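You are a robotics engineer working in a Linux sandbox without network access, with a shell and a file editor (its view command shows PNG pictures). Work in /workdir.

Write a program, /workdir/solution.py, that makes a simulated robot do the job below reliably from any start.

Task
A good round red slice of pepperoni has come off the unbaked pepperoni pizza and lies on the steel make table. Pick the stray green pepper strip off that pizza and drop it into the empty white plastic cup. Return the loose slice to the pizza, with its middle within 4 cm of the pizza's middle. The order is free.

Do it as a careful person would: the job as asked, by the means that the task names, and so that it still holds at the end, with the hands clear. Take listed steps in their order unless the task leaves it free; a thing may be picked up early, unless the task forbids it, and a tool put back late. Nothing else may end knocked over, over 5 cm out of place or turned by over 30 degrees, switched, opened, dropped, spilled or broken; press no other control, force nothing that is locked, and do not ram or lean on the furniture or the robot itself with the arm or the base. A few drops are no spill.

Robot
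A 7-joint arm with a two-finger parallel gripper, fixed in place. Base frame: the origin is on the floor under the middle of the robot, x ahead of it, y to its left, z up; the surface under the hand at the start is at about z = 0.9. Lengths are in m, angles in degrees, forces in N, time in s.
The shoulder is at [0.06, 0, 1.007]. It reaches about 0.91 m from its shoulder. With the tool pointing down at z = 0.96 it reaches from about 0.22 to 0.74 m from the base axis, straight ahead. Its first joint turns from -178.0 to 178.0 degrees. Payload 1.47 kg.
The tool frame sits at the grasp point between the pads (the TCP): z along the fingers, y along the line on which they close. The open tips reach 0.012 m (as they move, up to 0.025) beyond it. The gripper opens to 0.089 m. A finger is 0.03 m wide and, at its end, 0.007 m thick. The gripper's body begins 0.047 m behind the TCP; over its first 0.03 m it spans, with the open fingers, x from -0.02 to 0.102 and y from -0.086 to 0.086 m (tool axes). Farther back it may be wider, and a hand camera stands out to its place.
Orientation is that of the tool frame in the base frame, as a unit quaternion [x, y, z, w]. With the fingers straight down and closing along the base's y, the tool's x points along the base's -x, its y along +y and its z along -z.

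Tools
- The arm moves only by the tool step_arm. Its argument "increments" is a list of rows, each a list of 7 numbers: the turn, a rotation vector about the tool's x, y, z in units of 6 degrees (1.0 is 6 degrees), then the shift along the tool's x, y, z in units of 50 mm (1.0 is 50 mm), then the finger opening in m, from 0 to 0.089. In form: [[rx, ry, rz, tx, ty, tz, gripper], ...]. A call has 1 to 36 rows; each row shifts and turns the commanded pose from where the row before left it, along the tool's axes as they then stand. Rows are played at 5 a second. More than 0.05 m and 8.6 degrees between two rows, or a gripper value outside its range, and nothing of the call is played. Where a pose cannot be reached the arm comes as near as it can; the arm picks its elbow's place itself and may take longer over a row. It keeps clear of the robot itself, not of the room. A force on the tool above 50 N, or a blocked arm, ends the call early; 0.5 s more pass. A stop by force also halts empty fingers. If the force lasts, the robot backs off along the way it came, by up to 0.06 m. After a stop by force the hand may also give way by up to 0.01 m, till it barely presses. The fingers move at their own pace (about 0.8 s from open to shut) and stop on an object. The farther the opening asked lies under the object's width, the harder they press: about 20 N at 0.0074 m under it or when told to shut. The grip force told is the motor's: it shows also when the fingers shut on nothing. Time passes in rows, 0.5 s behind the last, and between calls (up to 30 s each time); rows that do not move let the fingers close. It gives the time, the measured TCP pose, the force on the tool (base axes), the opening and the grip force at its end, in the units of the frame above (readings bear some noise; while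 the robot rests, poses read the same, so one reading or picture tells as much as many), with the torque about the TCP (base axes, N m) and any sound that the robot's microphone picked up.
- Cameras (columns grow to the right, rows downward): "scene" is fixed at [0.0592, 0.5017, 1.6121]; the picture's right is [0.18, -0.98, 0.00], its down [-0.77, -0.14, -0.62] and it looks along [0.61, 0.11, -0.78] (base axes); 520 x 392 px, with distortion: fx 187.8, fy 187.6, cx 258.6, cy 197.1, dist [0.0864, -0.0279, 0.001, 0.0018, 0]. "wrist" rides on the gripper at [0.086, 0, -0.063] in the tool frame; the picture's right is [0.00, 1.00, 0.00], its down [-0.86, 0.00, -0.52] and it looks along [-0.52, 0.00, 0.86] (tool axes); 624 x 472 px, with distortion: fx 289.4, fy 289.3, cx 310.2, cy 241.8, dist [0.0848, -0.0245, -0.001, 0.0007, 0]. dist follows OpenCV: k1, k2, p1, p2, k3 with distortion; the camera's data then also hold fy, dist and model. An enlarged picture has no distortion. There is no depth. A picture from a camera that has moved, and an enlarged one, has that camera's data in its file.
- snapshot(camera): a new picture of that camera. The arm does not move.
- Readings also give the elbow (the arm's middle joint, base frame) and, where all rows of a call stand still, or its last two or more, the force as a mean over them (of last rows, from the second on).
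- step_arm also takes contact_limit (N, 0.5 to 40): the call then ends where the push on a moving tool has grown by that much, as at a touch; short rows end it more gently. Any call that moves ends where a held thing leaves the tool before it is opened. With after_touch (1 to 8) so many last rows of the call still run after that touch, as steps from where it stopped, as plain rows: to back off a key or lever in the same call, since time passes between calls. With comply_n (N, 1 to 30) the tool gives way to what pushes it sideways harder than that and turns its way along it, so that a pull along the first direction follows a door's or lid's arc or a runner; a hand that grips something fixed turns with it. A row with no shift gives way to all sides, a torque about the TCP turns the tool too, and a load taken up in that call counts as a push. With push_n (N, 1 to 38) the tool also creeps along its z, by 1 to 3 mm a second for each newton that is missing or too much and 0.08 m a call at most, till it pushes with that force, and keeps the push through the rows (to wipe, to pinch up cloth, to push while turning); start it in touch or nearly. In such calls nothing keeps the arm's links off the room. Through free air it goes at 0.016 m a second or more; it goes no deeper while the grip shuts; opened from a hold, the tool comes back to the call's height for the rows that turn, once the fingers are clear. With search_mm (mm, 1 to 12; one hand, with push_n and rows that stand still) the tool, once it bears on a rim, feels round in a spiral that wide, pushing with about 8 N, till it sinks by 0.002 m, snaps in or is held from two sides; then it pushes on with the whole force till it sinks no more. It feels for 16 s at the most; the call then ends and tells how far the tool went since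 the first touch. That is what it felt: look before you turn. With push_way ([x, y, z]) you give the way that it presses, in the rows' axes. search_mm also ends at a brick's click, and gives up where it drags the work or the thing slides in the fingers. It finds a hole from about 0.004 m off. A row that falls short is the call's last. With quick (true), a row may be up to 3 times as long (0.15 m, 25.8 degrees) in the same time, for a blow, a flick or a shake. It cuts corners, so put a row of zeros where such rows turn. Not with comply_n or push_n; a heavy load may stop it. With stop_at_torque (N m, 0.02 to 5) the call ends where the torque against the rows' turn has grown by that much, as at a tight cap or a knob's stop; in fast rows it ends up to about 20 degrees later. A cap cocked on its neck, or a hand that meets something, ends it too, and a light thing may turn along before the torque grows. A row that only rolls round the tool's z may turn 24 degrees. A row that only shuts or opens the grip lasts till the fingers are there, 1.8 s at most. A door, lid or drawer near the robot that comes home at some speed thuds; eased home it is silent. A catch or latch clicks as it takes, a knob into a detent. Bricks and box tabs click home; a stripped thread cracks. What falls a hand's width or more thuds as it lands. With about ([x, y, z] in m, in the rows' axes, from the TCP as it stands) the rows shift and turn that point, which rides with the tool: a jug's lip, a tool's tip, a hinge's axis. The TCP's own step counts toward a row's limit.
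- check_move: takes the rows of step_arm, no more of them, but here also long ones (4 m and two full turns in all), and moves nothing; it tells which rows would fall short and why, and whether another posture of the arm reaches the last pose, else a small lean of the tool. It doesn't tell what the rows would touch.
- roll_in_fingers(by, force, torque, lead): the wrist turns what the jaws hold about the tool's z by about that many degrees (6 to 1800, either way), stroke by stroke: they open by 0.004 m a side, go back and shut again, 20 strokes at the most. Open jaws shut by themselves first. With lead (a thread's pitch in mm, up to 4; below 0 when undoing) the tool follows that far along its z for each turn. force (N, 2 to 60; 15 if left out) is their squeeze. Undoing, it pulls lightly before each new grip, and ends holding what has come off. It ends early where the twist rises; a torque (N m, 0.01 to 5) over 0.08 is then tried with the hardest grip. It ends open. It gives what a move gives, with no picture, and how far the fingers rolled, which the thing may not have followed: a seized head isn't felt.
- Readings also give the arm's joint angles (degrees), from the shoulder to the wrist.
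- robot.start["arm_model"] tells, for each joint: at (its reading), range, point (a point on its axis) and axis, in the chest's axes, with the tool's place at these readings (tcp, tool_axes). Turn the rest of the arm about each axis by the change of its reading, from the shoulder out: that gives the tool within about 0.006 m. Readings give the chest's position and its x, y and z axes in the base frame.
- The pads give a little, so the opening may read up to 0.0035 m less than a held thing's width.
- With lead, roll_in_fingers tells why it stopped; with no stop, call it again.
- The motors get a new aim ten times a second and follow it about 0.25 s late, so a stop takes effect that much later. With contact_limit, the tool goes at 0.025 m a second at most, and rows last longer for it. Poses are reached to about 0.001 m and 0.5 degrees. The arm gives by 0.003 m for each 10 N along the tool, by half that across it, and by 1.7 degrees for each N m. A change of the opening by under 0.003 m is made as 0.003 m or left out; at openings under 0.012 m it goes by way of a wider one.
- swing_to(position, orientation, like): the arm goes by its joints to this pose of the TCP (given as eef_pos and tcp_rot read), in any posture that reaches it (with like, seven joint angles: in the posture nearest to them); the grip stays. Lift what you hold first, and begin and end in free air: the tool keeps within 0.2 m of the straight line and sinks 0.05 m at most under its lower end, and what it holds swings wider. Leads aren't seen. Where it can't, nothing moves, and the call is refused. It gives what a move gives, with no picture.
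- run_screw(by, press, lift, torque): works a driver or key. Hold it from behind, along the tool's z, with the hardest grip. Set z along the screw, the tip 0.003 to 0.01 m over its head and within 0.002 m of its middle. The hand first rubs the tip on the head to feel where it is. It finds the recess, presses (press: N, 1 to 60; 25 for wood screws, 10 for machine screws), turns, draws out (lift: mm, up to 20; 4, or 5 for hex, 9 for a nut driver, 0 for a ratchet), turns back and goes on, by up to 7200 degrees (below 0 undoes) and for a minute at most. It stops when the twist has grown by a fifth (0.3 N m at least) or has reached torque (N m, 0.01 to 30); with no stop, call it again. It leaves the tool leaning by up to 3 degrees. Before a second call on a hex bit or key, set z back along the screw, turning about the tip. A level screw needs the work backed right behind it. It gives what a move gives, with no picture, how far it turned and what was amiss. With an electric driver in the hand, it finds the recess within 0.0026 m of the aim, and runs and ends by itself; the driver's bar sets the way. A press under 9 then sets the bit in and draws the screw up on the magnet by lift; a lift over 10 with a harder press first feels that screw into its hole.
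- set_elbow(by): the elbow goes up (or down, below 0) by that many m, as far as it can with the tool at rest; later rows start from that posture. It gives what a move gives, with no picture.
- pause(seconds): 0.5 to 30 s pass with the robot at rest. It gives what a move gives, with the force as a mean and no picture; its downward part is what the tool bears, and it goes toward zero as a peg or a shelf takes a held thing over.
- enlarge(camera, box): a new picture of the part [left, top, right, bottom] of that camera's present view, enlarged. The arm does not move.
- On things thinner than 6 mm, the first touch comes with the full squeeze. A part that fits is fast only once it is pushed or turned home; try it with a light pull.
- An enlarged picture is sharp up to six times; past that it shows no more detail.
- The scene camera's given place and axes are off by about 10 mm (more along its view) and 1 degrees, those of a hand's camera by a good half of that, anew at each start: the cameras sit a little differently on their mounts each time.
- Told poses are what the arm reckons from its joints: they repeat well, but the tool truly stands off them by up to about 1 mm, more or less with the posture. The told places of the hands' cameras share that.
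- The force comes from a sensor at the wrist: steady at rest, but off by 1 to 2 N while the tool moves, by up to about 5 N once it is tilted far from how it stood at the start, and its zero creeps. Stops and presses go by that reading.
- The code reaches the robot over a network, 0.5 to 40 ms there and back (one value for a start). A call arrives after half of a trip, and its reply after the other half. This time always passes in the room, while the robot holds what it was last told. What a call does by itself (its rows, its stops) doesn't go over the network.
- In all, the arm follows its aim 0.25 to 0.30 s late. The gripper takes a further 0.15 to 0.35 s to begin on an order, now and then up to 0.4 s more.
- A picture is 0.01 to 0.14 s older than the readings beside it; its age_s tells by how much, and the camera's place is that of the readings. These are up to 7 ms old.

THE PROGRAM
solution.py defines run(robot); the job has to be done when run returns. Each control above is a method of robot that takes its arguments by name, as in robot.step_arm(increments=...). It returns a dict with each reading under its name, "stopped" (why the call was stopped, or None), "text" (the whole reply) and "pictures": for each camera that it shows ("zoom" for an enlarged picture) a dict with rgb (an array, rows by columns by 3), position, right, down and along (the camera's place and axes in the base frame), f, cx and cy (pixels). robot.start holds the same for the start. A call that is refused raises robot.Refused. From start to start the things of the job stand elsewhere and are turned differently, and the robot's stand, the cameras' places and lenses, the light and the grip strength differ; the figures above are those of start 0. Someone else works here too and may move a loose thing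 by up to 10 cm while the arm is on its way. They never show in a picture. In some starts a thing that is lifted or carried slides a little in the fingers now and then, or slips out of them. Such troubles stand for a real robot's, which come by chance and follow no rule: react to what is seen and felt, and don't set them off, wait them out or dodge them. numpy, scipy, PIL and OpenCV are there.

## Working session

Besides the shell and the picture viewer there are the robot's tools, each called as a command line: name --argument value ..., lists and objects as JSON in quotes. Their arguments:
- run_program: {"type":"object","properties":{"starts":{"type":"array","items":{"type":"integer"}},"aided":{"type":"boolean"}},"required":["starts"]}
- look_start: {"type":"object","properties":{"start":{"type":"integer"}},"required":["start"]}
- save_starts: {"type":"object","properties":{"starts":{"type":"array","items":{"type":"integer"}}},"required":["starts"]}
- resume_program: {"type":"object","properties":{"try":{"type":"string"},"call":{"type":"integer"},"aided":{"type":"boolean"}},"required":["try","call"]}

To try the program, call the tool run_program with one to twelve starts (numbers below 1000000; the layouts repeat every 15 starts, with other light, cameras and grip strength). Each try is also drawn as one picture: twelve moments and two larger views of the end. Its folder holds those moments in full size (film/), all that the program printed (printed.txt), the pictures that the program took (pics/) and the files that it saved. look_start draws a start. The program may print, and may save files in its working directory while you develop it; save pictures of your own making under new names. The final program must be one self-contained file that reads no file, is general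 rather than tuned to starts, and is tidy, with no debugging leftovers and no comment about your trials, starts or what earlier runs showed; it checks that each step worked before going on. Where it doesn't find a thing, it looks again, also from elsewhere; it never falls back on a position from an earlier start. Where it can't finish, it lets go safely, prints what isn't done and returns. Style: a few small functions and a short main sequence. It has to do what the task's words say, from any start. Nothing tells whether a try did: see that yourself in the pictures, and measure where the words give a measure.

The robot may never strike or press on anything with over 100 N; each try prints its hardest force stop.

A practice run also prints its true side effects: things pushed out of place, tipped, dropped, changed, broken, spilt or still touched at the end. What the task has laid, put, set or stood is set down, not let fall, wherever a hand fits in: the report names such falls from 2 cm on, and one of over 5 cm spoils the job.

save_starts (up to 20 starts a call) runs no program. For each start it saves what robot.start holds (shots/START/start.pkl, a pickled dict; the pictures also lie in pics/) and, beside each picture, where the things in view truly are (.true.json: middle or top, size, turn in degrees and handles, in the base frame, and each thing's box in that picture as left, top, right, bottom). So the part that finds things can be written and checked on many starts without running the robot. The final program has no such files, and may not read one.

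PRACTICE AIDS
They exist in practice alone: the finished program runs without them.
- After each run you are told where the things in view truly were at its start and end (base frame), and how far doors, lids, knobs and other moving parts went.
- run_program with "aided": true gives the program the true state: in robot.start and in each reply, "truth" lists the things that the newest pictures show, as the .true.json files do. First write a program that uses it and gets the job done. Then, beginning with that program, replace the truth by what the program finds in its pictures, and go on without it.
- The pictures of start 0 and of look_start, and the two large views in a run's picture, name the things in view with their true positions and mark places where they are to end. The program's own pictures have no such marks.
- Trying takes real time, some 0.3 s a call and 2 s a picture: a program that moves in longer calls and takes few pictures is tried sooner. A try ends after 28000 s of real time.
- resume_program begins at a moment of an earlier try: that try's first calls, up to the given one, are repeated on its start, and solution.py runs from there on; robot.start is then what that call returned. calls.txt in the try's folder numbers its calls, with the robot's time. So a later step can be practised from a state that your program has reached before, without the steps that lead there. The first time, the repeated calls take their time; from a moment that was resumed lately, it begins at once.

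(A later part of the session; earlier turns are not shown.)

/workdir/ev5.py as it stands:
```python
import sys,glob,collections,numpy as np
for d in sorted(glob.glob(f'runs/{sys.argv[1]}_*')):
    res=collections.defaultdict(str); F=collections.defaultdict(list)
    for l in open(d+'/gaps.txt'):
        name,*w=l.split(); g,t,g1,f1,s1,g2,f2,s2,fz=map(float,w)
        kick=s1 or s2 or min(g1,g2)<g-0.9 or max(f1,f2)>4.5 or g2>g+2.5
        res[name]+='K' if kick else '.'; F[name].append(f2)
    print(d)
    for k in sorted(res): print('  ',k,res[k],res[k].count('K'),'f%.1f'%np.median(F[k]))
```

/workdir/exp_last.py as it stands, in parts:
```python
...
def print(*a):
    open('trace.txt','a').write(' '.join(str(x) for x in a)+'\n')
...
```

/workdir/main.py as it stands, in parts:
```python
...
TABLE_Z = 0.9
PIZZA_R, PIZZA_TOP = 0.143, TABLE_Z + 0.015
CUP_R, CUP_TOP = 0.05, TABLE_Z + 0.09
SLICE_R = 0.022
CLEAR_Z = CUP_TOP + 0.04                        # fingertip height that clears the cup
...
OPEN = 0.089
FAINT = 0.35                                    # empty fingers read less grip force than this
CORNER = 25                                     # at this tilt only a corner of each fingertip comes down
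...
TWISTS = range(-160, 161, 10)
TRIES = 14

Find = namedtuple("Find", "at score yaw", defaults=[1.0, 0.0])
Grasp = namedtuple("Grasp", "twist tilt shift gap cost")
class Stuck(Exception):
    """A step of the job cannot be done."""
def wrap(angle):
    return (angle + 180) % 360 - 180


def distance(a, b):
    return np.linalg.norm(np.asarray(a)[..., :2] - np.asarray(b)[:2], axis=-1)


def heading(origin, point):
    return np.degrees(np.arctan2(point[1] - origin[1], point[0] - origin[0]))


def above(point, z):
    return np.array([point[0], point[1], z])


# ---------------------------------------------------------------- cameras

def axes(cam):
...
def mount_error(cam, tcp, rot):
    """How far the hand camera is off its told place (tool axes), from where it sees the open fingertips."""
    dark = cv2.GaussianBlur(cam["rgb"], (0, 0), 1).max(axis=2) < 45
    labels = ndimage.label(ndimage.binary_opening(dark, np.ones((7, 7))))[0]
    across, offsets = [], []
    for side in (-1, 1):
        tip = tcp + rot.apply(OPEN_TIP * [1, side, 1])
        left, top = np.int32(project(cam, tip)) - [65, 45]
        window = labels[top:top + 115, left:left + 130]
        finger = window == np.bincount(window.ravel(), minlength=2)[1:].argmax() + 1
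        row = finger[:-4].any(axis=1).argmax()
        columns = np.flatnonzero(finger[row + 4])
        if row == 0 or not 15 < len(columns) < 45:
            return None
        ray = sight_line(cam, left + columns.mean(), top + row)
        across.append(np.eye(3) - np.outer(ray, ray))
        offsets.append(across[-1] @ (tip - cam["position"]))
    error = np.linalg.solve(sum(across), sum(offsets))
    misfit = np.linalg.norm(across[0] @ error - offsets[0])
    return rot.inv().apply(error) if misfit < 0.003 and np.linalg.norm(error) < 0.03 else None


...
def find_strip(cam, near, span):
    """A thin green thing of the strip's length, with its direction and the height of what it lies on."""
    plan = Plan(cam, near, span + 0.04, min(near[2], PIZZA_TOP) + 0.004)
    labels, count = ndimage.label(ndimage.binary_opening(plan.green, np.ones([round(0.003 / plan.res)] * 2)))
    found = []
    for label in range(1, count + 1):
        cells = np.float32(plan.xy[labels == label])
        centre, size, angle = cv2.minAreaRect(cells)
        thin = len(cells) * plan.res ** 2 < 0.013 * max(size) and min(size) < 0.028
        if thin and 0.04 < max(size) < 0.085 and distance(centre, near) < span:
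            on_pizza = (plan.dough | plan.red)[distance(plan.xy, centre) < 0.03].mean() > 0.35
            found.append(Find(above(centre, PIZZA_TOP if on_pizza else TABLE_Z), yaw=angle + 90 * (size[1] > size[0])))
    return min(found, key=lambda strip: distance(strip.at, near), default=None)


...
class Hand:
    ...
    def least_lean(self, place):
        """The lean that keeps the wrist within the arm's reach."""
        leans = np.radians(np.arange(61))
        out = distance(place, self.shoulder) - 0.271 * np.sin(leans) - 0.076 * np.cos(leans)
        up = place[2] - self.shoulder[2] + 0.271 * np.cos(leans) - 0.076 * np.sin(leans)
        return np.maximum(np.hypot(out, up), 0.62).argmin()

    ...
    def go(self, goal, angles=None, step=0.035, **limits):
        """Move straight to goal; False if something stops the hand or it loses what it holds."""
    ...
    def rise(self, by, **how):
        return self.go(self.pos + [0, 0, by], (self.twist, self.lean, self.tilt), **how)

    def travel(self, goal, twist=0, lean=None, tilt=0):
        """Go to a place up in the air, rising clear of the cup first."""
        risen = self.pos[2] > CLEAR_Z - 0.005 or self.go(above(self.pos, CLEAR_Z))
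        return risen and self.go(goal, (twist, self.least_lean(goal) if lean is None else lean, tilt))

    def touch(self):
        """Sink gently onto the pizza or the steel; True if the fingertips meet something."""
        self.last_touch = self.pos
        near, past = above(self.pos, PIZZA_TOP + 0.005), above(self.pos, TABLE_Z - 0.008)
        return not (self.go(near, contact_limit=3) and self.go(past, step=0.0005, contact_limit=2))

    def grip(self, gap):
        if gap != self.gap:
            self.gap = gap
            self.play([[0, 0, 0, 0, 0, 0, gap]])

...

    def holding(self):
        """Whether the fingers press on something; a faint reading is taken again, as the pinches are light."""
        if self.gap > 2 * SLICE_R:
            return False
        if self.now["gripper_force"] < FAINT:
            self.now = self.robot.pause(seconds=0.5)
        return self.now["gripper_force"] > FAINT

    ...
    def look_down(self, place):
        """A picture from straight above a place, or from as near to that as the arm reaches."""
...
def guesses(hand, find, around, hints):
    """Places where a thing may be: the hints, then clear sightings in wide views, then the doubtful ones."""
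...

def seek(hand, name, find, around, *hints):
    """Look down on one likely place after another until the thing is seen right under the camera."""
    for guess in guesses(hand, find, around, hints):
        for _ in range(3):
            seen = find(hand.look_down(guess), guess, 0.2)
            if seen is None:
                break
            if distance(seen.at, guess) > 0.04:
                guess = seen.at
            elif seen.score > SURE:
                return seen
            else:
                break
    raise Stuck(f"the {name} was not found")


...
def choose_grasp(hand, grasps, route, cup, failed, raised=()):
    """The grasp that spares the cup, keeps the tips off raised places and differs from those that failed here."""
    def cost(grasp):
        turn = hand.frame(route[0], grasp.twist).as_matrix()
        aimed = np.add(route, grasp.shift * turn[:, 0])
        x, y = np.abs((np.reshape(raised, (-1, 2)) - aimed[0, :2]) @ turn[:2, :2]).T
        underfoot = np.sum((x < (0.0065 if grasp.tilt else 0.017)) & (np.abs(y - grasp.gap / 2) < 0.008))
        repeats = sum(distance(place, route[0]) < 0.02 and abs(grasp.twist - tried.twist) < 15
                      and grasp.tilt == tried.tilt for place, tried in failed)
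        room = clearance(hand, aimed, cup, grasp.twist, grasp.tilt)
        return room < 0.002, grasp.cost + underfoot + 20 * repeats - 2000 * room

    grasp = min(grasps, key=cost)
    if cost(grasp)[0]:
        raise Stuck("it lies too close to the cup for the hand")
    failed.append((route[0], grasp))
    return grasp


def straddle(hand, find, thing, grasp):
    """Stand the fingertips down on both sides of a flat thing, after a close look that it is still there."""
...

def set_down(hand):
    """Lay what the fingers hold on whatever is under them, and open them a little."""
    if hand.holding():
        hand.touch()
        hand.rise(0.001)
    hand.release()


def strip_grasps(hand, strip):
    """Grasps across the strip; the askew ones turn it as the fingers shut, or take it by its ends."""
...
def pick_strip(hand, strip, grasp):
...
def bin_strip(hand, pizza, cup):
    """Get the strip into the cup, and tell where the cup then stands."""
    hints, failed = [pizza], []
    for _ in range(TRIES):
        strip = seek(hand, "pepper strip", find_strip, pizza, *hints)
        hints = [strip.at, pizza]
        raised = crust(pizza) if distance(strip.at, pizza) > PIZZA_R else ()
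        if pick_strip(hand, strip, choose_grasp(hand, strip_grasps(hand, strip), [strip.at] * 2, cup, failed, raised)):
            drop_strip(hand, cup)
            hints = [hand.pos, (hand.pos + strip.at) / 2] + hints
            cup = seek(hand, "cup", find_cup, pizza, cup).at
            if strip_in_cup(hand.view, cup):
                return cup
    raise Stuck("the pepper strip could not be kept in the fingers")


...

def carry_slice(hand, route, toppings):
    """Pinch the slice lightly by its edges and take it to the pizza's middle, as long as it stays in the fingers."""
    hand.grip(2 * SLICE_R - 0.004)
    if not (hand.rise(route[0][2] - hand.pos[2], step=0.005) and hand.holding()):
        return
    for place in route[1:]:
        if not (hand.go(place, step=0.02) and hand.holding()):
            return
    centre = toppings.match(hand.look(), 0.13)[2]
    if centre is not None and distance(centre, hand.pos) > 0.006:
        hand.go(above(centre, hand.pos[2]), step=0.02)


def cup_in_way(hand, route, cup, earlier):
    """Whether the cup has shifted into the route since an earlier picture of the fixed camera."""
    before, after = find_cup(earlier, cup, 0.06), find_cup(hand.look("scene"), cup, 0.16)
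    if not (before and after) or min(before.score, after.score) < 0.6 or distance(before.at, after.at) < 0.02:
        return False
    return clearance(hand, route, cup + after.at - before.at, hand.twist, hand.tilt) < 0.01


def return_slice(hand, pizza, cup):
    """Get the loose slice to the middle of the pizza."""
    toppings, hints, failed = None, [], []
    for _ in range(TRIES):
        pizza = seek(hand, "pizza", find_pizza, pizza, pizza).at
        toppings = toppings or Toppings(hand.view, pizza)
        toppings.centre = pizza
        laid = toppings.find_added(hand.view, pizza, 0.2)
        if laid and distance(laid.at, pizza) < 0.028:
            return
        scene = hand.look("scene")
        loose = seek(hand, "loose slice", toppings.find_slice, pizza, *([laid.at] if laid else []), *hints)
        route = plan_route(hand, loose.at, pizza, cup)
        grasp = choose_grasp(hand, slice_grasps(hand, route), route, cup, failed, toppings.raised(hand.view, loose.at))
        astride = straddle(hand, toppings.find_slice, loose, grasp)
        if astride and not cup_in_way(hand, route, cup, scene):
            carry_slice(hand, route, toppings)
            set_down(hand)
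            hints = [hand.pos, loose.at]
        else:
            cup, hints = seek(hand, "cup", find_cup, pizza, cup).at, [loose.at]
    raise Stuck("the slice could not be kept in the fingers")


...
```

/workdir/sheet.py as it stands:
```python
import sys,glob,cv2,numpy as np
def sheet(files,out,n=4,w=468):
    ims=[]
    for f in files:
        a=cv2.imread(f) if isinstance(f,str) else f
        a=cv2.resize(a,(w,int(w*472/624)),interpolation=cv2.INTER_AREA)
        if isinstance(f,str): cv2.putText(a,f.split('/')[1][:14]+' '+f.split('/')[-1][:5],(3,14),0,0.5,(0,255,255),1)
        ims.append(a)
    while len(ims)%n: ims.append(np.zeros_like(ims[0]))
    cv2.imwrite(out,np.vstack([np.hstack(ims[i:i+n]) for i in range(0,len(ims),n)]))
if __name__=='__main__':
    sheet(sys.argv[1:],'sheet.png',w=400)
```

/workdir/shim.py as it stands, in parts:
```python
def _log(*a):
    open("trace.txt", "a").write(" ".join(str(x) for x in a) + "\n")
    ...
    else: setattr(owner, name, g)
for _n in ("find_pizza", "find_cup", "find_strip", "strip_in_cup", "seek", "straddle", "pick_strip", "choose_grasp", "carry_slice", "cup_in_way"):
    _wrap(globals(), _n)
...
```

run_program --starts '[222,226,209]'

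```text
start 222: the program ran to its end; ended at 849 s after 714 calls; force stops 0; side effects: none; picture: runs/041_start222/film.png
truly, at the start (base frame, m): green pepper strip middle [0.224, 0.377, 0.916], turned -51.0 degrees; cheese cup middle [0.539, 0.125, 0.945], turned -133.0 degrees; pepperoni slice middle [0.461, 0.248, 0.901], turned 127.0 degrees; unbaked pepperoni pizza middle [0.228, 0.451, 0.909], turned 20.0 degrees; pizza screen middle [0.228, 0.451, 0.902], turned -45.0 degrees
truly, at the end (base frame, m): green pepper strip middle [0.224, 0.377, 0.916], turned -51.0 degrees; cheese cup middle [0.539, 0.125, 0.945], turned -133.0 degrees; pepperoni slice middle [0.47, 0.254, 0.901], turned 127.0 degrees; unbaked pepperoni pizza middle [0.228, 0.451, 0.909], turned 20.0 degrees; infrared thermometer middle [0.537, 0.529, 0.916], turned 155.0 degrees; infrared thermometer button middle [0.546, 0.548, 0.935], slid to -0.0 (shut 0.0, open 0.002); takeaway wing box lid middle [0.65, -0.015, 0.958], turned to -0.0 degrees (shut 0.0, open 150.0); pizza screen middle [0.228, 0.451, 0.902], turned -45.0 degrees; takeaway wing box middle [0.651, -0.014, 0.92], turned -45.0 degrees; make table right drawer middle [0.29, 0.361, 0.764], slid to 0.0 (shut 0.0, open 0.343); ticket print button middle [0.855, 0.375, 0.966], slid to -0.0 (shut 0.0, open 0.002)
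truly, parts that move: make table right drawer slides from 0 (shut) to 343 (open) mm: 0 at the start, 0 to 0 on the way, 0 at the end; infrared thermometer button slides from 0 (shut) to 2 (open) mm: -0 at the start, -0 to -0 on the way, -0 at the end; takeaway wing box lid turns from 0 (shut) to 150 (open) degrees: -0 at the start, -0 to -0 on the way, -0 at the end; ticket print button slides from 0 (shut) to 2 (open) mm: -0 at the start, -0 to -0 on the way, -0 at the end; pizza box lid turns from 0 (shut) to 115 (open) degrees: -0 at the start, -0 to -0 on the way, -0 at the end

start 226: the program ran to its end; ended at 895 s after 712 calls; force stops 0; side effects: none; picture: runs/041_start226/film.png
truly, at the start (base frame, m): green pepper strip middle [0.355, 0.387, 0.916], turned -51.0 degrees; cheese cup middle [0.686, 0.263, 0.945], turned 14.0 degrees; pepperoni slice middle [0.568, 0.316, 0.901], turned 143.0 degrees; unbaked pepperoni pizza middle [0.358, 0.462, 0.909], turned 20.0 degrees
truly, at the end (base frame, m): green pepper strip middle [0.355, 0.387, 0.916], turned -51.0 degrees; cheese cup middle [0.686, 0.263, 0.945], turned 14.0 degrees; pepperoni slice middle [0.569, 0.312, 0.901], turned 157.0 degrees; unbaked pepperoni pizza middle [0.358, 0.462, 0.909], turned 20.0 degrees; infrared thermometer middle [0.668, 0.54, 0.916], turned 155.0 degrees; infrared thermometer button middle [0.676, 0.559, 0.935], slid to -0.0 (shut 0.0, open 0.002); takeaway wing box lid middle [0.72, 0.056, 0.958], turned to -0.0 degrees (shut 0.0, open 150.0); pizza screen middle [0.358, 0.462, 0.902], turned -45.0 degrees; takeaway wing box middle [0.721, 0.057, 0.92], turned -45.0 degrees; ticket print button middle [0.926, 0.445, 0.966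], slid to -0.0 (shut 0.0, open 0.002)
truly, parts that move: make table right drawer slides from 0 (shut) to 343 (open) mm: 0 at the start, 0 to 0 on the way, 0 at the end; infrared thermometer button slides from 0 (shut) to 2 (open) mm: -0 at the start, -0 to -0 on the way, -0 at the end; takeaway wing box lid turns from 0 (shut) to 150 (open) degrees: -0 at the start, -0 to -0 on the way, -0 at the end; ticket print button slides from 0 (shut) to 2 (open) mm: -0 at the start, -0 to -0 on the way, -0 at the end

start 209: the program ran to its end; ended at 874 s after 712 calls; force stops 0; side effects: none; picture: runs/041_start209/film.png
truly, at the start (base frame, m): green pepper strip middle [0.261, 0.459, 0.916], turned -51.0 degrees; cheese cup middle [0.582, 0.185, 0.945], turned 78.0 degrees; pepperoni slice middle [0.396, 0.163, 0.901], turned -81.0 degrees; unbaked pepperoni pizza middle [0.264, 0.533, 0.909], turned 20.0 degrees
truly, at the end (base frame, m): green pepper strip middle [0.261, 0.459, 0.916], turned -51.0 degrees; cheese cup middle [0.582, 0.185, 0.945], turned 78.0 degrees; pepperoni slice middle [0.405, 0.166, 0.901], turned -89.0 degrees; unbaked pepperoni pizza middle [0.264, 0.533, 0.909], turned 20.0 degrees; takeaway wing box lid middle [0.685, 0.021, 0.958], turned to -0.0 degrees (shut 0.0, open 150.0); takeaway wing box middle [0.686, 0.021, 0.92], turned -45.0 degrees; make table right drawer middle [0.326, 0.397, 0.764], slid to 0.0 (shut 0.0, open 0.343)
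truly, parts that move: make table right drawer slides from 0 (shut) to 343 (open) mm: 0 at the start, 0 to 0 on the way, 0 at the end; infrared thermometer button slides from 0 (shut) to 2 (open) mm: -0 at the start, -0 to -0 on the way, -0 at the end; takeaway wing box lid turns from 0 (shut) to 150 (open) degrees: -0 at the start, -0 to -0 on the way, -0 at the end; ticket print button slides from 0 (shut) to 2 (open) mm: -0 at the start, -0 to -0 on the way, -0 at the end
```

```bash
cd /workdir && python3 ev5.py 041; head -12 runs/041_start222/gaps.txt
```

```text
runs/041_start209
   47>40 .........................K.... 1 f1.1
   52>39 .K.............K......K...KKKK 7 f1.5
   52>40 .............................. 0 f1.2
   52>41 ...............K.............. 1 f0.1
   52>42 .............................. 0 f0.0
   60>40 .....K........................ 1 f1.1
   ramp .....K..............K....K.... 3 f1.2
runs/041_start222
   47>40 .K...KK...K.....K...KK...K.... 8 f0.8
   52>39 ......K.....................K. 2 f0.7
   52>40 .KK..KK...K....K.............. 6 f0.6
   52>41 .............................. 0 f0.1
   52>42 .............................. 0 f0.1
   60>40 ..K..K........................ 2 f0.3
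   ramp .......KK.................K... 3 f0.3
runs/041_start226
   47>40 ..K..........KKK..K..K........ 6 f0.9
   52>39 KK...K.......K.......KK....... 6 f1.2
   52>40 .........K......K...K......... 3 f0.8
   52>41 ..KK.KKKK..................... 6 f0.2
   52>42 .............................. 0 f0.2
   60>40 K.......KK....KK.............. 5 f0.8
   ramp .......K.KKK..K...K.K....KK... 9 f0.7
52>39 39.0 1.3 38.8 3.0 0 38.8 3.2 0 4.4
52>40 40.0 1.3 40.0 1.2 0 40.4 1.5 0 0.6
60>40 40.0 1.3 39.6 1.3 0 40.0 2.7 0 3.3
52>40 40.0 1.5 38.0 0.7 0 38.0 0.6 0 2.9
52>39 39.0 1.3 38.4 2.1 0 38.4 2.1 0 0.5
52>41 41.0 1.1 41.2 0.4 0 41.2 0.4 0 2.5
60>40 40.0 1.5 40.0 2.0 0 40.0 0.9 0 0.8
60>40 40.0 1.8 40.0 10.1 0 41.2 0.1 1 1.3
52>39 39.0 1.2 38.8 1.2 0 38.8 1.8 0 0.8
52>41 41.0 1.1 40.8 1.1 0 40.8 0.4 0 0.5
47>40 40.0 0.9 40.0 0.8 0 40.4 1.0 0 0.2
47>40 40.0 1.8 40.0 0.5 1 40.0 1.2 0 0.1
```

```bash
cd /workdir && python3 - <<'E'
s=open('main.py').read()
def rep(a,b):
    global s
    assert s.count(a)==1,a
    s=s.replace(a,b)
rep('''    def holding(self):
        """Whether the fingers press on something; a faint reading is taken again, as the pinches are light."""
        if self.gap > 2 * SLICE_R:
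            return False
        if self.now["gripper_force"] < FAINT:
            self.now = self.robot.pause(seconds=0.5)
''','''    def settle(self, seconds):
        self.now = self.robot.pause(seconds=seconds)

    def holding(self):
        """Whether the fingers press on something; a faint reading is taken again, as the pinches are light."""
        if self.gap > 2 * SLICE_R:
            return False
        if self.now["gripper_force"] < FAINT:
            self.settle(0.5)
''')
rep('''def carry_slice(hand, route, toppings):''','''def carry_slice(hand, route, toppings, squeeze):''')
rep('''    hand.grip(2 * SLICE_R - 0.004)
''','''    hand.grip(2 * SLICE_R - squeeze)
    hand.settle(1)
''')
rep('''    toppings, hints, failed = None, [], []
    for _ in range(TRIES):''','''    toppings, hints, failed = None, [], []
    for setbacks in range(TRIES):''')
rep('''            carry_slice(hand, route, toppings)
''','''            carry_slice(hand, route, toppings, GENTLE if setbacks < 2 else FIRMER)
''')
rep('''FAINT = 0.35 ''','''GENTLE, FIRMER = 0.004, 0.005                   # how far the slice is squeezed; more would crease it
FAINT = 0.35 ''')
open('main.py','w').write(s)
E
sed -n 8,26p main.py; awk 'length>120{print FILENAME": "FNR": "$0}' main.py; cp main.py solution.py; cp main.py main_v5.py; python3 -c "import solution; print('ok')"
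```

```text
from scipy.spatial.transform import Rotation as Rot

TABLE_Z = 0.9
PIZZA_R, PIZZA_TOP = 0.143, TABLE_Z + 0.015
CUP_R, CUP_TOP = 0.05, TABLE_Z + 0.09
SLICE_R = 0.022
CLEAR_Z = CUP_TOP + 0.04                        # fingertip height that clears the cup
VIEW_Z, SURVEY_Z = TABLE_Z + 0.2, TABLE_Z + 0.33
VIEW_LEAN = 31                                  # at this lean the hand camera looks straight down
OPEN = 0.089
GENTLE, FIRMER = 0.004, 0.005                   # how far the slice is squeezed; more would crease it
FAINT = 0.35                                    # empty fingers read less grip force than this
CORNER = 25                                     # at this tilt only a corner of each fingertip comes down
OPEN_TIP = np.array([0.012, 0.0475, 0.0125])    # the edge of an open fingertip that the hand camera sees
LIKELY, SURE = 0.38, 0.65                       # scores for a guess and for a confirmed find
FRONT = 100                                     # the arm is free to swing this far to either side
TWISTS = range(-160, 161, 10)
TRIES = 14

ok
```

run_program --starts '[300,301,302,303,304,305,306,307,308,309,310,311]'

```text
start 300: the program ran to its end; ended at 102 s after 56 calls; force stops 0; side effects: none; picture: runs/042_start300/film.png
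truly, at the start (base frame, m): green pepper strip middle [0.301, 0.428, 0.916], turned -51.0 degrees; cheese cup middle [0.653, 0.349, 0.945], turned 40.0 degrees; pepperoni slice middle [0.488, 0.194, 0.901], turned 86.0 degrees; unbaked pepperoni pizza middle [0.305, 0.503, 0.909], turned 20.0 degrees; pizza screen middle [0.305, 0.503, 0.902], turned -45.0 degrees
truly, at the end (base frame, m): cheese cup middle [0.653, 0.349, 0.945], turned 40.0 degrees; pepperoni slice middle [0.306, 0.503, 0.916], turned 125.0 degrees; unbaked pepperoni pizza middle [0.304, 0.503, 0.909], turned 20.0 degrees; pizza screen middle [0.305, 0.503, 0.902], turned -45.0 degrees; infrared thermometer middle [0.614, 0.581, 0.916], turned 155.0 degrees; infrared thermometer button middle [0.623, 0.6, 0.935], slid to -0.0 (shut 0.0, open 0.002)
truly, parts that move: make table right drawer slides from 0 (shut) to 343 (open) mm: 0 at the start, 0 to 0 on the way, 0 at the end; infrared thermometer button slides from 0 (shut) to 2 (open) mm: -0 at the start, -0 to -0 on the way, -0 at the end; ticket print button slides from 0 (shut) to 2 (open) mm: -0 at the start, -0 to -0 on the way, -0 at the end; takeaway wing box lid turns from 0 (shut) to 150 (open) degrees: -0 at the start, -0 to -0 on the way, -0 at the end; ticket printer lid turns from 0 (shut) to 88 (open) degrees: -0 at the start, -0 to -0 on the way, -0 at the end

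start 301: the program ran to its end; ended at 96 s after 56 calls; force stops 0; side effects: none; picture: runs/042_start301/film.png
truly, at the start (base frame, m): green pepper strip middle [0.355, 0.387, 0.916], turned -51.0 degrees; cheese cup middle [0.686, 0.263, 0.945], turned 14.0 degrees; pepperoni slice middle [0.568, 0.316, 0.901], turned 143.0 degrees; unbaked pepperoni pizza middle [0.358, 0.462, 0.909], turned 20.0 degrees; pizza screen middle [0.358, 0.462, 0.902], turned -45.0 degrees
truly, at the end (base frame, m): green pepper strip middle [0.681, 0.271, 0.908], turned -167.0 degrees; cheese cup middle [0.686, 0.263, 0.945], turned 14.0 degrees; pepperoni slice middle [0.356, 0.464, 0.916], turned 174.0 degrees; unbaked pepperoni pizza middle [0.358, 0.462, 0.909], turned 20.0 degrees; pizza screen middle [0.358, 0.462, 0.902], turned -45.0 degrees; infrared thermometer middle [0.668, 0.54, 0.916], turned 155.0 degrees; infrared thermometer button middle [0.676, 0.559, 0.935], slid to -0.0 (shut 0.0, open 0.002)
truly, parts that move: make table right drawer slides from 0 (shut) to 343 (open) mm: 0 at the start, 0 to 0 on the way, 0 at the end; infrared thermometer button slides from 0 (shut) to 2 (open) mm: -0 at the start, -0 to -0 on the way, -0 at the end; takeaway wing box lid turns from 0 (shut) to 150 (open) degrees: -0 at the start, -0 to -0 on the way, -0 at the end

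start 302: the program ran to its end; ended at 106 s after 56 calls; force stops 0; side effects: none; picture: runs/042_start302/film.png
truly, at the start (base frame, m): green pepper strip middle [0.324, 0.348, 0.916], turned -51.0 degrees; cheese cup middle [0.622, 0.27, 0.945], turned 151.0 degrees; pepperoni slice middle [0.571, 0.142, 0.901], turned 23.0 degrees; unbaked pepperoni pizza middle [0.327, 0.422, 0.909], turned 20.0 degrees; pizza screen middle [0.327, 0.422, 0.902], turned -45.0 degrees
truly, at the end (base frame, m): cheese cup middle [0.622, 0.27, 0.945], turned 151.0 degrees; pepperoni slice middle [0.327, 0.426, 0.916], turned 64.0 degrees; unbaked pepperoni pizza middle [0.327, 0.422, 0.909], turned 20.0 degrees; pizza screen middle [0.327, 0.422, 0.902], turned -45.0 degrees; infrared thermometer middle [0.636, 0.5, 0.916], turned 155.0 degrees; infrared thermometer button middle [0.645, 0.519, 0.935], slid to -0.0 (shut 0.0, open 0.002)
truly, parts that move: make table right drawer slides from 0 (shut) to 343 (open) mm: 0 at the start, 0 to 0 on the way, 0 at the end; infrared thermometer button slides from 0 (shut) to 2 (open) mm: -0 at the start, -0 to -0 on the way, -0 at the end; takeaway wing box lid turns from 0 (shut) to 150 (open) degrees: -0 at the start, -0 to -0 on the way, -0 at the end; ticket print button slides from 0 (shut) to 2 (open) mm: -0 at the start, -0 to -0 on the way, -0 at the end; ticket printer lid turns from 0 (shut) to 88 (open) degrees: -0 at the start, -0 to -0 on the way, -0 at the end

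start 303: the program ran to its end; ended at 100 s after 56 calls; force stops 0; side effects: none; picture: runs/042_start303/film.png
truly, at the start (base frame, m): green pepper strip middle [0.175, 0.497, 0.916], turned -51.0 degrees; cheese cup middle [0.576, 0.483, 0.945], turned -178.0 degrees; pepperoni slice middle [0.399, 0.405, 0.901], turned -38.0 degrees; unbaked pepperoni pizza middle [0.178, 0.571, 0.909], turned 20.0 degrees; pizza screen middle [0.178, 0.571, 0.902], turned -45.0 degrees
truly, at the end (base frame, m): green pepper strip middle [0.571, 0.498, 0.908], turned -30.0 degrees; cheese cup middle [0.576, 0.483, 0.945], turned -178.0 degrees; pepperoni slice middle [0.181, 0.574, 0.916], turned -10.0 degrees; unbaked pepperoni pizza middle [0.178, 0.571, 0.909], turned 20.0 degrees; pizza screen middle [0.178, 0.571, 0.902], turned -45.0 degrees; infrared thermometer middle [0.487, 0.649, 0.916], turned 155.0 degrees; infrared thermometer button middle [0.496, 0.668, 0.935], slid to -0.0 (shut 0.0, open 0.002)
truly, parts that move: infrared thermometer button slides from 0 (shut) to 2 (open) mm: -0 at the start, -0 to -0 on the way, -0 at the end; make table right drawer slides from 0 (shut) to 343 (open) mm: 0 at the start, 0 to 0 on the way, 0 at the end; ticket print button slides from 0 (shut) to 2 (open) mm: -0 at the start, -0 to -0 on the way, -0 at the end

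start 304: the program ran to its end; ended at 105 s after 57 calls; force stops 0; side effects: none; picture: runs/042_start304/film.png
truly, at the start (base frame, m): green pepper strip middle [0.263, 0.461, 0.916], turned -51.0 degrees; cheese cup middle [0.551, 0.292, 0.945], turned 12.0 degrees; pepperoni slice middle [0.524, 0.145, 0.901], turned 23.0 degrees; unbaked pepperoni pizza middle [0.266, 0.535, 0.909], turned 20.0 degrees; pizza screen middle [0.266, 0.535, 0.902], turned -45.0 degrees
truly, at the end (base frame, m): cheese cup middle [0.551, 0.292, 0.945], turned 12.0 degrees; pepperoni slice middle [0.266, 0.534, 0.916], turned 74.0 degrees; unbaked pepperoni pizza middle [0.266, 0.535, 0.909], turned 19.0 degrees; pizza screen middle [0.266, 0.535, 0.902], turned -45.0 degrees; make table right drawer middle [0.326, 0.397, 0.764], slid to 0.0 (shut 0.0, open 0.343); infrared thermometer middle [0.576, 0.613, 0.916], turned 155.0 degrees; infrared thermometer button middle [0.585, 0.632, 0.935], slid to -0.0 (shut 0.0, open 0.002)
truly, parts that move: make table right drawer slides from 0 (shut) to 343 (open) mm: 0 at the start, 0 to 0 on the way, 0 at the end; infrared thermometer button slides from 0 (shut) to 2 (open) mm: -0 at the start, -0 to -0 on the way, -0 at the end; takeaway wing box lid turns from 0 (shut) to 150 (open) degrees: -0 at the start, -0 to -0 on the way, -0 at the end

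start 305: the program ran to its end; ended at 101 s after 56 calls; force stops 0; side effects: none; picture: runs/042_start305/film.png
truly, at the start (base frame, m): green pepper strip middle [0.218, 0.453, 0.916], turned -51.0 degrees; cheese cup middle [0.619, 0.282, 0.945], turned -111.0 degrees; pepperoni slice middle [0.463, 0.149, 0.901], turned 114.0 degrees; unbaked pepperoni pizza middle [0.222, 0.528, 0.909], turned 20.0 degrees; pizza screen middle [0.222, 0.528, 0.902], turned -45.0 degrees
truly, at the end (base frame, m): cheese cup middle [0.619, 0.282, 0.945], turned -111.0 degrees; pepperoni slice middle [0.223, 0.529, 0.916], turned 166.0 degrees; unbaked pepperoni pizza middle [0.222, 0.527, 0.909], turned 20.0 degrees; pizza screen middle [0.222, 0.528, 0.902], turned -45.0 degrees; infrared thermometer middle [0.531, 0.605, 0.916], turned 155.0 degrees; infrared thermometer button middle [0.54, 0.624, 0.935], slid to -0.0 (shut 0.0, open 0.002)
truly, parts that move: infrared thermometer button slides from 0 (shut) to 2 (open) mm: -0 at the start, -0 to -0 on the way, -0 at the end; make table right drawer slides from 0 (shut) to 343 (open) mm: 0 at the start, 0 to 0 on the way, 0 at the end; takeaway wing box lid turns from 0 (shut) to 150 (open) degrees: -0 at the start, -0 to -0 on the way, -0 at the end; ticket print button slides from 0 (shut) to 2 (open) mm: -0 at the start, -0 to -0 on the way, -0 at the end

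start 306: the program ran to its end; ended at 104 s after 60 calls; force stops 0; side effects: none; picture: runs/042_start306/film.png
truly, at the start (base frame, m): green pepper strip middle [0.204, 0.402, 0.916], turned -51.0 degrees; cheese cup middle [0.696, 0.294, 0.945], turned 83.0 degrees; pepperoni slice middle [0.53, 0.182, 0.901], turned 17.0 degrees; unbaked pepperoni pizza middle [0.208, 0.477, 0.909], turned 20.0 degrees; pizza screen middle [0.208, 0.477, 0.902], turned -45.0 degrees
truly, at the end (base frame, m): green pepper strip middle [0.646, 0.276, 0.904], turned -71.0 degrees; cheese cup middle [0.696, 0.294, 0.945], turned 83.0 degrees; pepperoni slice middle [0.209, 0.477, 0.916], turned 68.0 degrees; unbaked pepperoni pizza middle [0.207, 0.476, 0.909], turned 19.0 degrees; pizza screen middle [0.208, 0.477, 0.902], turned -45.0 degrees; make table right drawer middle [0.326, 0.397, 0.764], slid to 0.0 (shut 0.0, open 0.343); infrared thermometer middle [0.517, 0.555, 0.916], turned 155.0 degrees; infrared thermometer button middle [0.526, 0.574, 0.935], slid to -0.0 (shut 0.0, open 0.002)
truly, parts that move: make table right drawer slides from 0 (shut) to 343 (open) mm: 0 at the start, 0 to 0 on the way, 0 at the end; infrared thermometer button slides from 0 (shut) to 2 (open) mm: -0 at the start, -0 to -0 on the way, -0 at the end; takeaway wing box lid turns from 0 (shut) to 150 (open) degrees: -0 at the start, -0 to -0 on the way, -0 at the end; ticket print button slides from 0 (shut) to 2 (open) mm: -0 at the start, -0 to -0 on the way, -0 at the end; ticket printer lid turns from 0 (shut) to 88 (open) degrees: -0 at the start, -0 to -0 on the way, -0 at the end; make table left drawer slides from 0 (shut) to 343 (open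) mm: 0 at the start, 0 to 0 on the way, 0 at the end
Not done: the pepper strip is not in the cup (it lies too close to the cup for the hand).

start 307: the program ran to its end; ended at 99 s after 56 calls; force stops 0; side effects: none; picture: runs/042_start307/film.png
truly, at the start (base frame, m): green pepper strip middle [0.321, 0.421, 0.916], turned -51.0 degrees; cheese cup middle [0.51, 0.147, 0.945], turned -138.0 degrees; pepperoni slice middle [0.582, 0.271, 0.901], turned 12.0 degrees; unbaked pepperoni pizza middle [0.324, 0.496, 0.909], turned 20.0 degrees
truly, at the end (base frame, m): cheese cup middle [0.51, 0.147, 0.945], turned -138.0 degrees; pepperoni slice middle [0.326, 0.497, 0.916], turned 45.0 degrees; unbaked pepperoni pizza middle [0.324, 0.496, 0.909], turned 20.0 degrees; pizza screen middle [0.324, 0.496, 0.902], turned -45.0 degrees; infrared thermometer middle [0.634, 0.574, 0.916], turned 155.0 degrees
truly, parts that move: make table right drawer slides from 0 (shut) to 343 (open) mm: 0 at the start, 0 to 0 on the way, 0 at the end; takeaway wing box lid turns from 0 (shut) to 150 (open) degrees: -0 at the start, -0 to -0 on the way, -0 at the end; infrared thermometer button slides from 0 (shut) to 2 (open) mm: -0 at the start, -0 to -0 on the way, -0 at the end

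start 308: the program ran to its end; ended at 107 s after 58 calls; force stops 0; side effects: none; picture: runs/042_start308/film.png
truly, at the start (base frame, m): green pepper strip middle [0.257, 0.344, 0.916], turned -51.0 degrees; cheese cup middle [0.675, 0.222, 0.945], turned -18.0 degrees; pepperoni slice middle [0.496, 0.085, 0.901], turned 110.0 degrees; unbaked pepperoni pizza middle [0.261, 0.418, 0.909], turned 20.0 degrees; pizza screen middle [0.261, 0.418, 0.902], turned -45.0 degrees
truly, at the end (base frame, m): cheese cup middle [0.675, 0.222, 0.945], turned -18.0 degrees; pepperoni slice middle [0.261, 0.414, 0.915], turned 160.0 degrees; unbaked pepperoni pizza middle [0.261, 0.418, 0.909], turned 20.0 degrees; pizza screen middle [0.261, 0.418, 0.902], turned -45.0 degrees; make table right drawer middle [0.29, 0.361, 0.764], slid to 0.0 (shut 0.0, open 0.343); infrared thermometer middle [0.57, 0.496, 0.916], turned 155.0 degrees; infrared thermometer button middle [0.579, 0.515, 0.935], slid to -0.0 (shut 0.0, open 0.002)
truly, parts that move: make table right drawer slides from 0 (shut) to 343 (open) mm: 0 at the start, 0 to 0 on the way, 0 at the end; infrared thermometer button slides from 0 (shut) to 2 (open) mm: -0 at the start, -0 to -0 on the way, -0 at the end; takeaway wing box lid turns from 0 (shut) to 150 (open) degrees: -0 at the start, -0 to -0 on the way, -0 at the end; ticket print button slides from 0 (shut) to 2 (open) mm: -0 at the start, -0 to -0 on the way, -0 at the end; ticket printer lid turns from 0 (shut) to 88 (open) degrees: -0 at the start, -0 to -0 on the way, -0 at the end

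start 309: the program ran to its end; ended at 102 s after 56 calls; force stops 0; side effects: none; picture: runs/042_start309/film.png
truly, at the start (base frame, m): green pepper strip middle [0.288, 0.384, 0.916], turned -51.0 degrees; cheese cup middle [0.644, 0.213, 0.945], turned -98.0 degrees; pepperoni slice middle [0.478, 0.06, 0.901], turned 65.0 degrees; unbaked pepperoni pizza middle [0.291, 0.458, 0.909], turned 20.0 degrees
truly, at the end (base frame, m): cheese cup middle [0.644, 0.213, 0.945], turned -98.0 degrees; pepperoni slice middle [0.295, 0.459, 0.916], turned 121.0 degrees; unbaked pepperoni pizza middle [0.291, 0.458, 0.909], turned 20.0 degrees; pizza screen middle [0.291, 0.458, 0.902], turned -45.0 degrees; infrared thermometer middle [0.6, 0.536, 0.916], turned 155.0 degrees; infrared thermometer button middle [0.609, 0.555, 0.935], slid to -0.0 (shut 0.0, open 0.002)
truly, parts that move: make table right drawer slides from 0 (shut) to 343 (open) mm: 0 at the start, 0 to 0 on the way, 0 at the end; infrared thermometer button slides from 0 (shut) to 2 (open) mm: -0 at the start, -0 to -0 on the way, -0 at the end; takeaway wing box lid turns from 0 (shut) to 150 (open) degrees: -0 at the start, -0 to -0 on the way, -0 at the end; ticket print button slides from 0 (shut) to 2 (open) mm: -0 at the start, -0 to -0 on the way, -0 at the end; ticket printer lid turns from 0 (shut) to 88 (open) degrees: -0 at the start, -0 to -0 on the way, -0 at the end

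start 310: the program ran to its end; ended at 101 s after 56 calls; force stops 0; side effects: none; picture: runs/042_start310/film.png
truly, at the start (base frame, m): green pepper strip middle [0.323, 0.419, 0.916], turned -51.0 degrees; cheese cup middle [0.746, 0.304, 0.945], turned 8.0 degrees; pepperoni slice middle [0.571, 0.183, 0.901], turned 106.0 degrees; unbaked pepperoni pizza middle [0.326, 0.494, 0.909], turned 20.0 degrees
truly, at the end (base frame, m): cheese cup middle [0.746, 0.304, 0.945], turned 8.0 degrees; pepperoni slice middle [0.329, 0.495, 0.916], turned 148.0 degrees; unbaked pepperoni pizza middle [0.325, 0.493, 0.909], turned 19.0 degrees; pizza screen middle [0.326, 0.494, 0.902], turned -45.0 degrees; infrared thermometer middle [0.636, 0.572, 0.916], turned 155.0 degrees
truly, parts that move: make table right drawer slides from 0 (shut) to 343 (open) mm: 0 at the start, 0 to 0 on the way, 0 at the end; takeaway wing box lid turns from 0 (shut) to 150 (open) degrees: -0 at the start, -0 to -0 on the way, -0 at the end; ticket print button slides from 0 (shut) to 2 (open) mm: -0 at the start, -0 to -0 on the way, -0 at the end; infrared thermometer button slides from 0 (shut) to 2 (open) mm: -0 at the start, -0 to -0 on the way, -0 at the end

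start 311: the program ran to its end; ended at 97 s after 59 calls; force stops 0; side effects: none; picture: runs/042_start311/film.png
truly, at the start (base frame, m): green pepper strip middle [0.167, 0.365, 0.916], turned -51.0 degrees; cheese cup middle [0.396, 0.273, 0.945], turned -152.0 degrees; pepperoni slice middle [0.525, 0.165, 0.901], turned -160.0 degrees; unbaked pepperoni pizza middle [0.17, 0.439, 0.909], turned 20.0 degrees; pizza screen middle [0.17, 0.439, 0.902], turned -45.0 degrees
truly, at the end (base frame, m): cheese cup middle [0.396, 0.273, 0.945], turned -152.0 degrees; pepperoni slice middle [0.171, 0.441, 0.916], turned -102.0 degrees; unbaked pepperoni pizza middle [0.17, 0.439, 0.909], turned 20.0 degrees; pizza screen middle [0.17, 0.439, 0.902], turned -45.0 degrees; infrared thermometer middle [0.48, 0.517, 0.916], turned 155.0 degrees; infrared thermometer button middle [0.488, 0.536, 0.935], slid to -0.0 (shut 0.0, open 0.002)
truly, parts that move: make table right drawer slides from 0 (shut) to 343 (open) mm: 0 at the start, 0 to 0 on the way, 0 at the end; infrared thermometer button slides from 0 (shut) to 2 (open) mm: -0 at the start, -0 to -0 on the way, -0 at the end; takeaway wing box lid turns from 0 (shut) to 150 (open) degrees: -0 at the start, -0 to -0 on the way, -0 at the end; ticket print button slides from 0 (shut) to 2 (open) mm: -0 at the start, -0 to -0 on the way, -0 at the end; ticket printer lid turns from 0 (shut) to 88 (open) degrees: -0 at the start, -0 to -0 on the way, -0 at the end; make table left drawer slides from 0 (shut) to 343 (open) mm: 0 at the start, 0 to 0 on the way, 0 at the end
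```

```bash
cd /workdir && awk '{printf "%s:%s%s ", $1,$2,($4=="snapshot"?"S":($4=="pause"?"P":""))}' runs/042_start306/calls.txt; echo; python3 sheet.py $(ls runs/042_start306/pics/*wrist.png | sed -n 5,12p)
```

```text
1:4.3 2:4.4S 3:8.2 4:8.2S 5:11.9 6:12.0S 7:13.3 8:13.3S 9:16.1 10:17.5 11:21.8 12:21.9S 13:22.6 14:23.7 15:27.3 16:28.0 17:29.1 18:30.3 19:31.4 20:34.4 21:35.4P 22:36.5P 23:38.8 24:39.8P 25:41.3 26:41.3S 27:43.4 28:43.4S 29:44.9 30:44.9S 31:46.4 32:49.6 33:49.6S 34:50.6S 35:52.1 36:52.1S 37:56.0 38:56.0S 39:61.7 40:63.1 41:68.0 42:68.0S 43:68.8 44:69.5 45:77.3 46:79.9 47:80.0S 48:81.4 49:83.0P 50:84.7 51:89.8 52:89.8S 53:91.2 54:95.0 55:95.8 56:96.9 57:98.2 58:103.1 59:104.4 60:104.4S 
```

View /workdir/sheet.png

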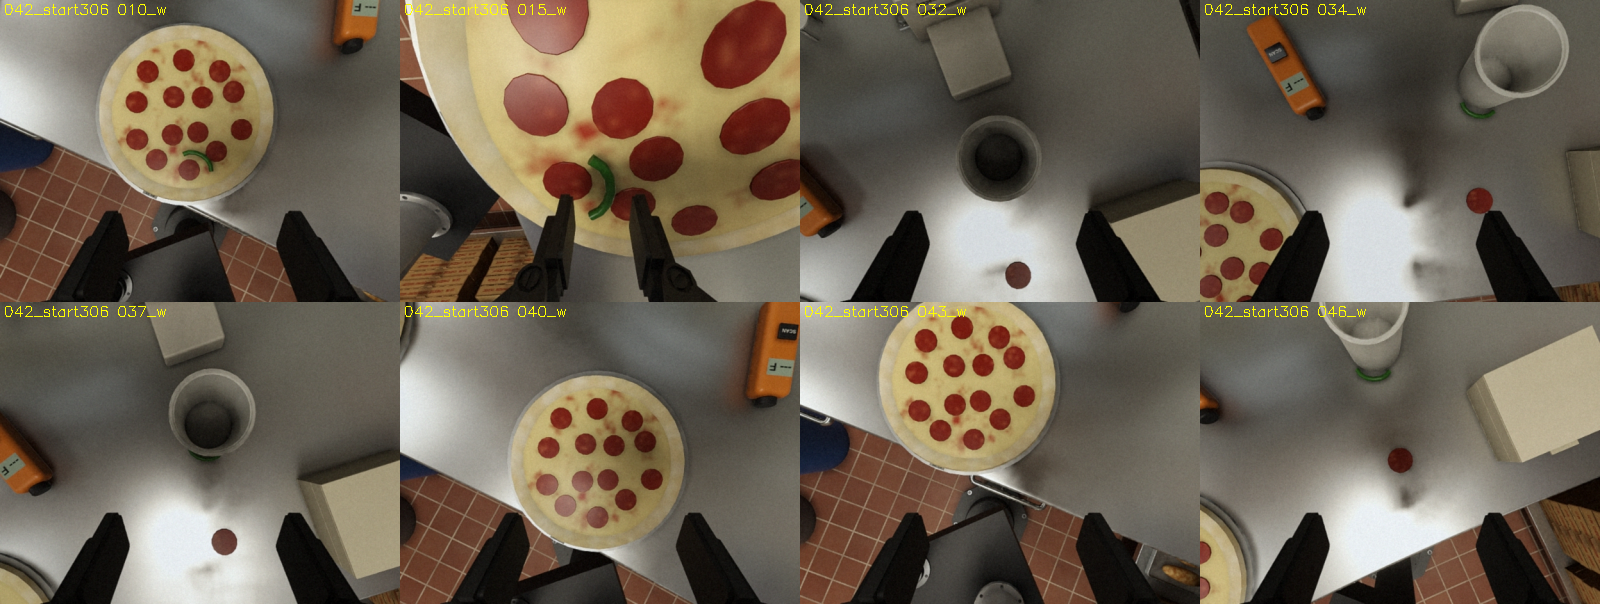

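```bash
cd /workdir && python3 - <<'E'
s=open('main.py').read()
def rep(a,b):
    global s
    assert s.count(a)==1,a
    s=s.replace(a,b)
rep('''Find = namedtuple("Find", "at score yaw", defaults=[1.0, 0.0])''','''Find = namedtuple("Find", "at score yaw cells", defaults=[1.0, 0.0, None])''')
rep('''            found.append(Find(above(centre, PIZZA_TOP if on_pizza else TABLE_Z), yaw=angle + 90 * (size[1] > size[0])))
''','''            yaw = angle + 90 * (size[1] > size[0])
            found.append(Find(above(centre, PIZZA_TOP if on_pizza else TABLE_Z), yaw=yaw, cells=cells))
''')
rep('''# ---------------------------------------------------------------- cameras
''','''def away_from(centre, point, least):
    """The point, moved level and straight away from centre until it is at least that far from it."""
    bearing = np.radians(heading(centre, point))
    return point + max(least - distance(point, centre), 0) * np.array([np.cos(bearing), np.sin(bearing), 0])


# ---------------------------------------------------------------- cameras
''')
rep('''def seek(hand, name, find, around, *hints):
    """Look down on one likely place after another until the thing is seen right under the camera."""
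    for guess in guesses(hand, find, around, hints):
        for _ in range(3):
            seen = find(hand.look_down(guess), guess, 0.2)
''','''def seek(hand, name, find, around, *hints, past=None):
    """Look down on one likely place after another, past the cup's rim, until the thing is seen under the camera."""
    for guess in guesses(hand, find, around, hints):
        for _ in range(3):
            seen = find(hand.look_down(guess if past is None else away_from(past, guess, 2 * CUP_R)), guess, 0.2)
''')
rep('''    """The grasp that spares the cup, keeps the tips off raised places and differs from those that failed here."""''',
'''    """The grasp, if any, that spares the cup, keeps the tips off raised places and differs from those that failed."""''')
rep('''        return room < 0.002, grasp.cost''','''        return room < 0.005, grasp.cost''')
rep('''        raise Stuck("it lies too close to the cup for the hand")
''','''        return None
''')
rep('''def set_down(hand):''','''def draw_out(hand, spot, cup):
    """Lean the shut fingertips in under the cup's rim, press on a spot of a thing and slide it into the open."""
    spot = away_from(cup, spot, CUP_R + 0.012)
    outside = away_from(cup, spot, distance(spot, cup) + 0.055)
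    twist = np.clip(wrap(heading(hand.shoulder, spot) - heading(cup, spot)), min(TWISTS), max(TWISTS))
    tilt = -UNDER_RIM - hand.least_lean(spot) * np.cos(np.radians(twist))
    if hand.travel(above(outside, CLEAR_Z), twist, tilt=tilt):
        hand.grip(0.003)
        if hand.go(above(spot, PIZZA_TOP + 0.005), contact_limit=5) and hand.touch():
            hand.go(above(outside, hand.pos[2] - 0.0005), contact_limit=6)


def set_down(hand):''')
rep('''OPEN_TIP =''','''UNDER_RIM = 14                                  # at this tilt the fingertips reach the cup's foot
OPEN_TIP =''')
rep('''        strip = seek(hand, "pepper strip", find_strip, pizza, *hints)
''','''        strip = seek(hand, "pepper strip", find_strip, pizza, *hints, past=cup)
''')
rep('''        if pick_strip(hand, strip, choose_grasp(hand, strip_grasps(hand, strip), [strip.at] * 2, cup, failed, raised)):
''','''        grasp = choose_grasp(hand, strip_grasps(hand, strip), [strip.at] * 2, cup, failed, raised)
        if grasp is None:
            draw_out(hand, above(max(strip.cells, key=lambda cell: distance(cell, cup)), TABLE_Z), cup)
        elif pick_strip(hand, strip, grasp):
''')
rep('''    raise Stuck("the pepper strip could not be kept in the fingers")''','''    raise Stuck("it could not be taken up and kept in the fingers")''')
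rep('''    raise Stuck("the slice could not be kept in the fingers")''','''    raise Stuck("it could not be taken up and kept in the fingers")''')
rep('''*([laid.at] if laid else []), *hints)''','''*([laid.at] if laid else []), *hints, past=cup)''')
rep('''        astride = straddle(hand, toppings.find_slice, loose, grasp)
        if astride and not cup_in_way(hand, route, cup, scene):
''','''        if grasp is None:
            draw_out(hand, loose.at, cup)
        if grasp and straddle(hand, toppings.find_slice, loose, grasp) and not cup_in_way(hand, route, cup, scene):
''')
open('main.py','w').write(s)
s=open('shim.py').read()
s=s.replace('"carry_slice", "cup_in_way")','"carry_slice", "cup_in_way", "draw_out")')
open('shim.py','w').write(s)
E
awk 'length>120{print FILENAME": "FNR": "$0}' main.py
cat > force_foot.py <<'E'

_drop = drop_strip
_count = [0]
TRIES = 40
def drop_strip(hand, cup):
    _count[0] += 1
    if _count[0] > 6:
        return _drop(hand, cup)
    rng = np.random.default_rng(int(cup[0] * 1e6) + _count[0])
    if _count[0] == 1: _count.append(heading(cup, hand.pos))
    a = np.radians(_count[1] + rng.uniform(-50, 70))
    out = np.array([np.cos(a), np.sin(a), 0])
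    spot = above(cup + 0.062 * out, TABLE_Z)
    twist = np.clip(wrap(heading(hand.shoulder, spot) - heading(cup, spot)), -160, 160)
    if _count[0] % 2:
        hand.travel(above(cup + 0.066 * out, CLEAR_Z), np.clip(wrap(twist + 90), -160, 160))
        hand.grip(0.04)
        _log("RELEASE high")
    else:
        hand.travel(above(cup + 0.15 * out, CLEAR_Z), np.clip(wrap(twist + rng.choice([-90, 90, 60, -60])), -160, 160))
        set_down(hand)
        tilt = -20 - hand.least_lean(spot) * np.cos(np.radians(twist))
        hand.travel(above(cup + 0.19 * out, CLEAR_Z), twist, tilt=tilt)
        hand.grip(0.012)
        hand.touch(); hand.rise(0.0007)
        hand.go(above(cup + 0.066 * out, hand.pos[2]), step=0.01)
        hand.go(above(cup + 0.1 * out, 0.93))
        _log("RELEASE pushed")
E
cat > ev6.py <<'E'
import sys,glob,re,numpy as np
for d in sorted(glob.glob(f'runs/{sys.argv[1]}_*')):
    out=[];cup=c0=None
    for l in open(d+'/trace.txt'):
        v=lambda: np.array(eval(l[l.index('['):l.index(']')+1]))
        if l.startswith('seek cup'):
            cup=v(); c0=cup if c0 is None else c0
        if l.startswith(('seek pepper','seek loose')): out.append('d%.0f'%(np.linalg.norm((v()-cup)[:2])*1000))
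        if l.startswith('draw_out'): out.append('DRAW')
        if l.startswith('pick_strip'): out.append('P'+l.split()[-1][0])
        if l.startswith('carry_slice'): out.append('C')
        if l.startswith('RELEASE'): out.append('|'+l.split()[1][0])
        if l.startswith('strip_in_cup  True'): out.append('INCUP')
        if 'out of reach' in l: out.append('oor')
    print(d[5:],' '.join(out),'cupmoved%.0f'%(np.linalg.norm(cup-c0)*1000), open(d+'/printed.txt').read()[-200:].strip())
E
cat main.py shim.py force_foot.py > solution.py
```

```text
(no output)
```

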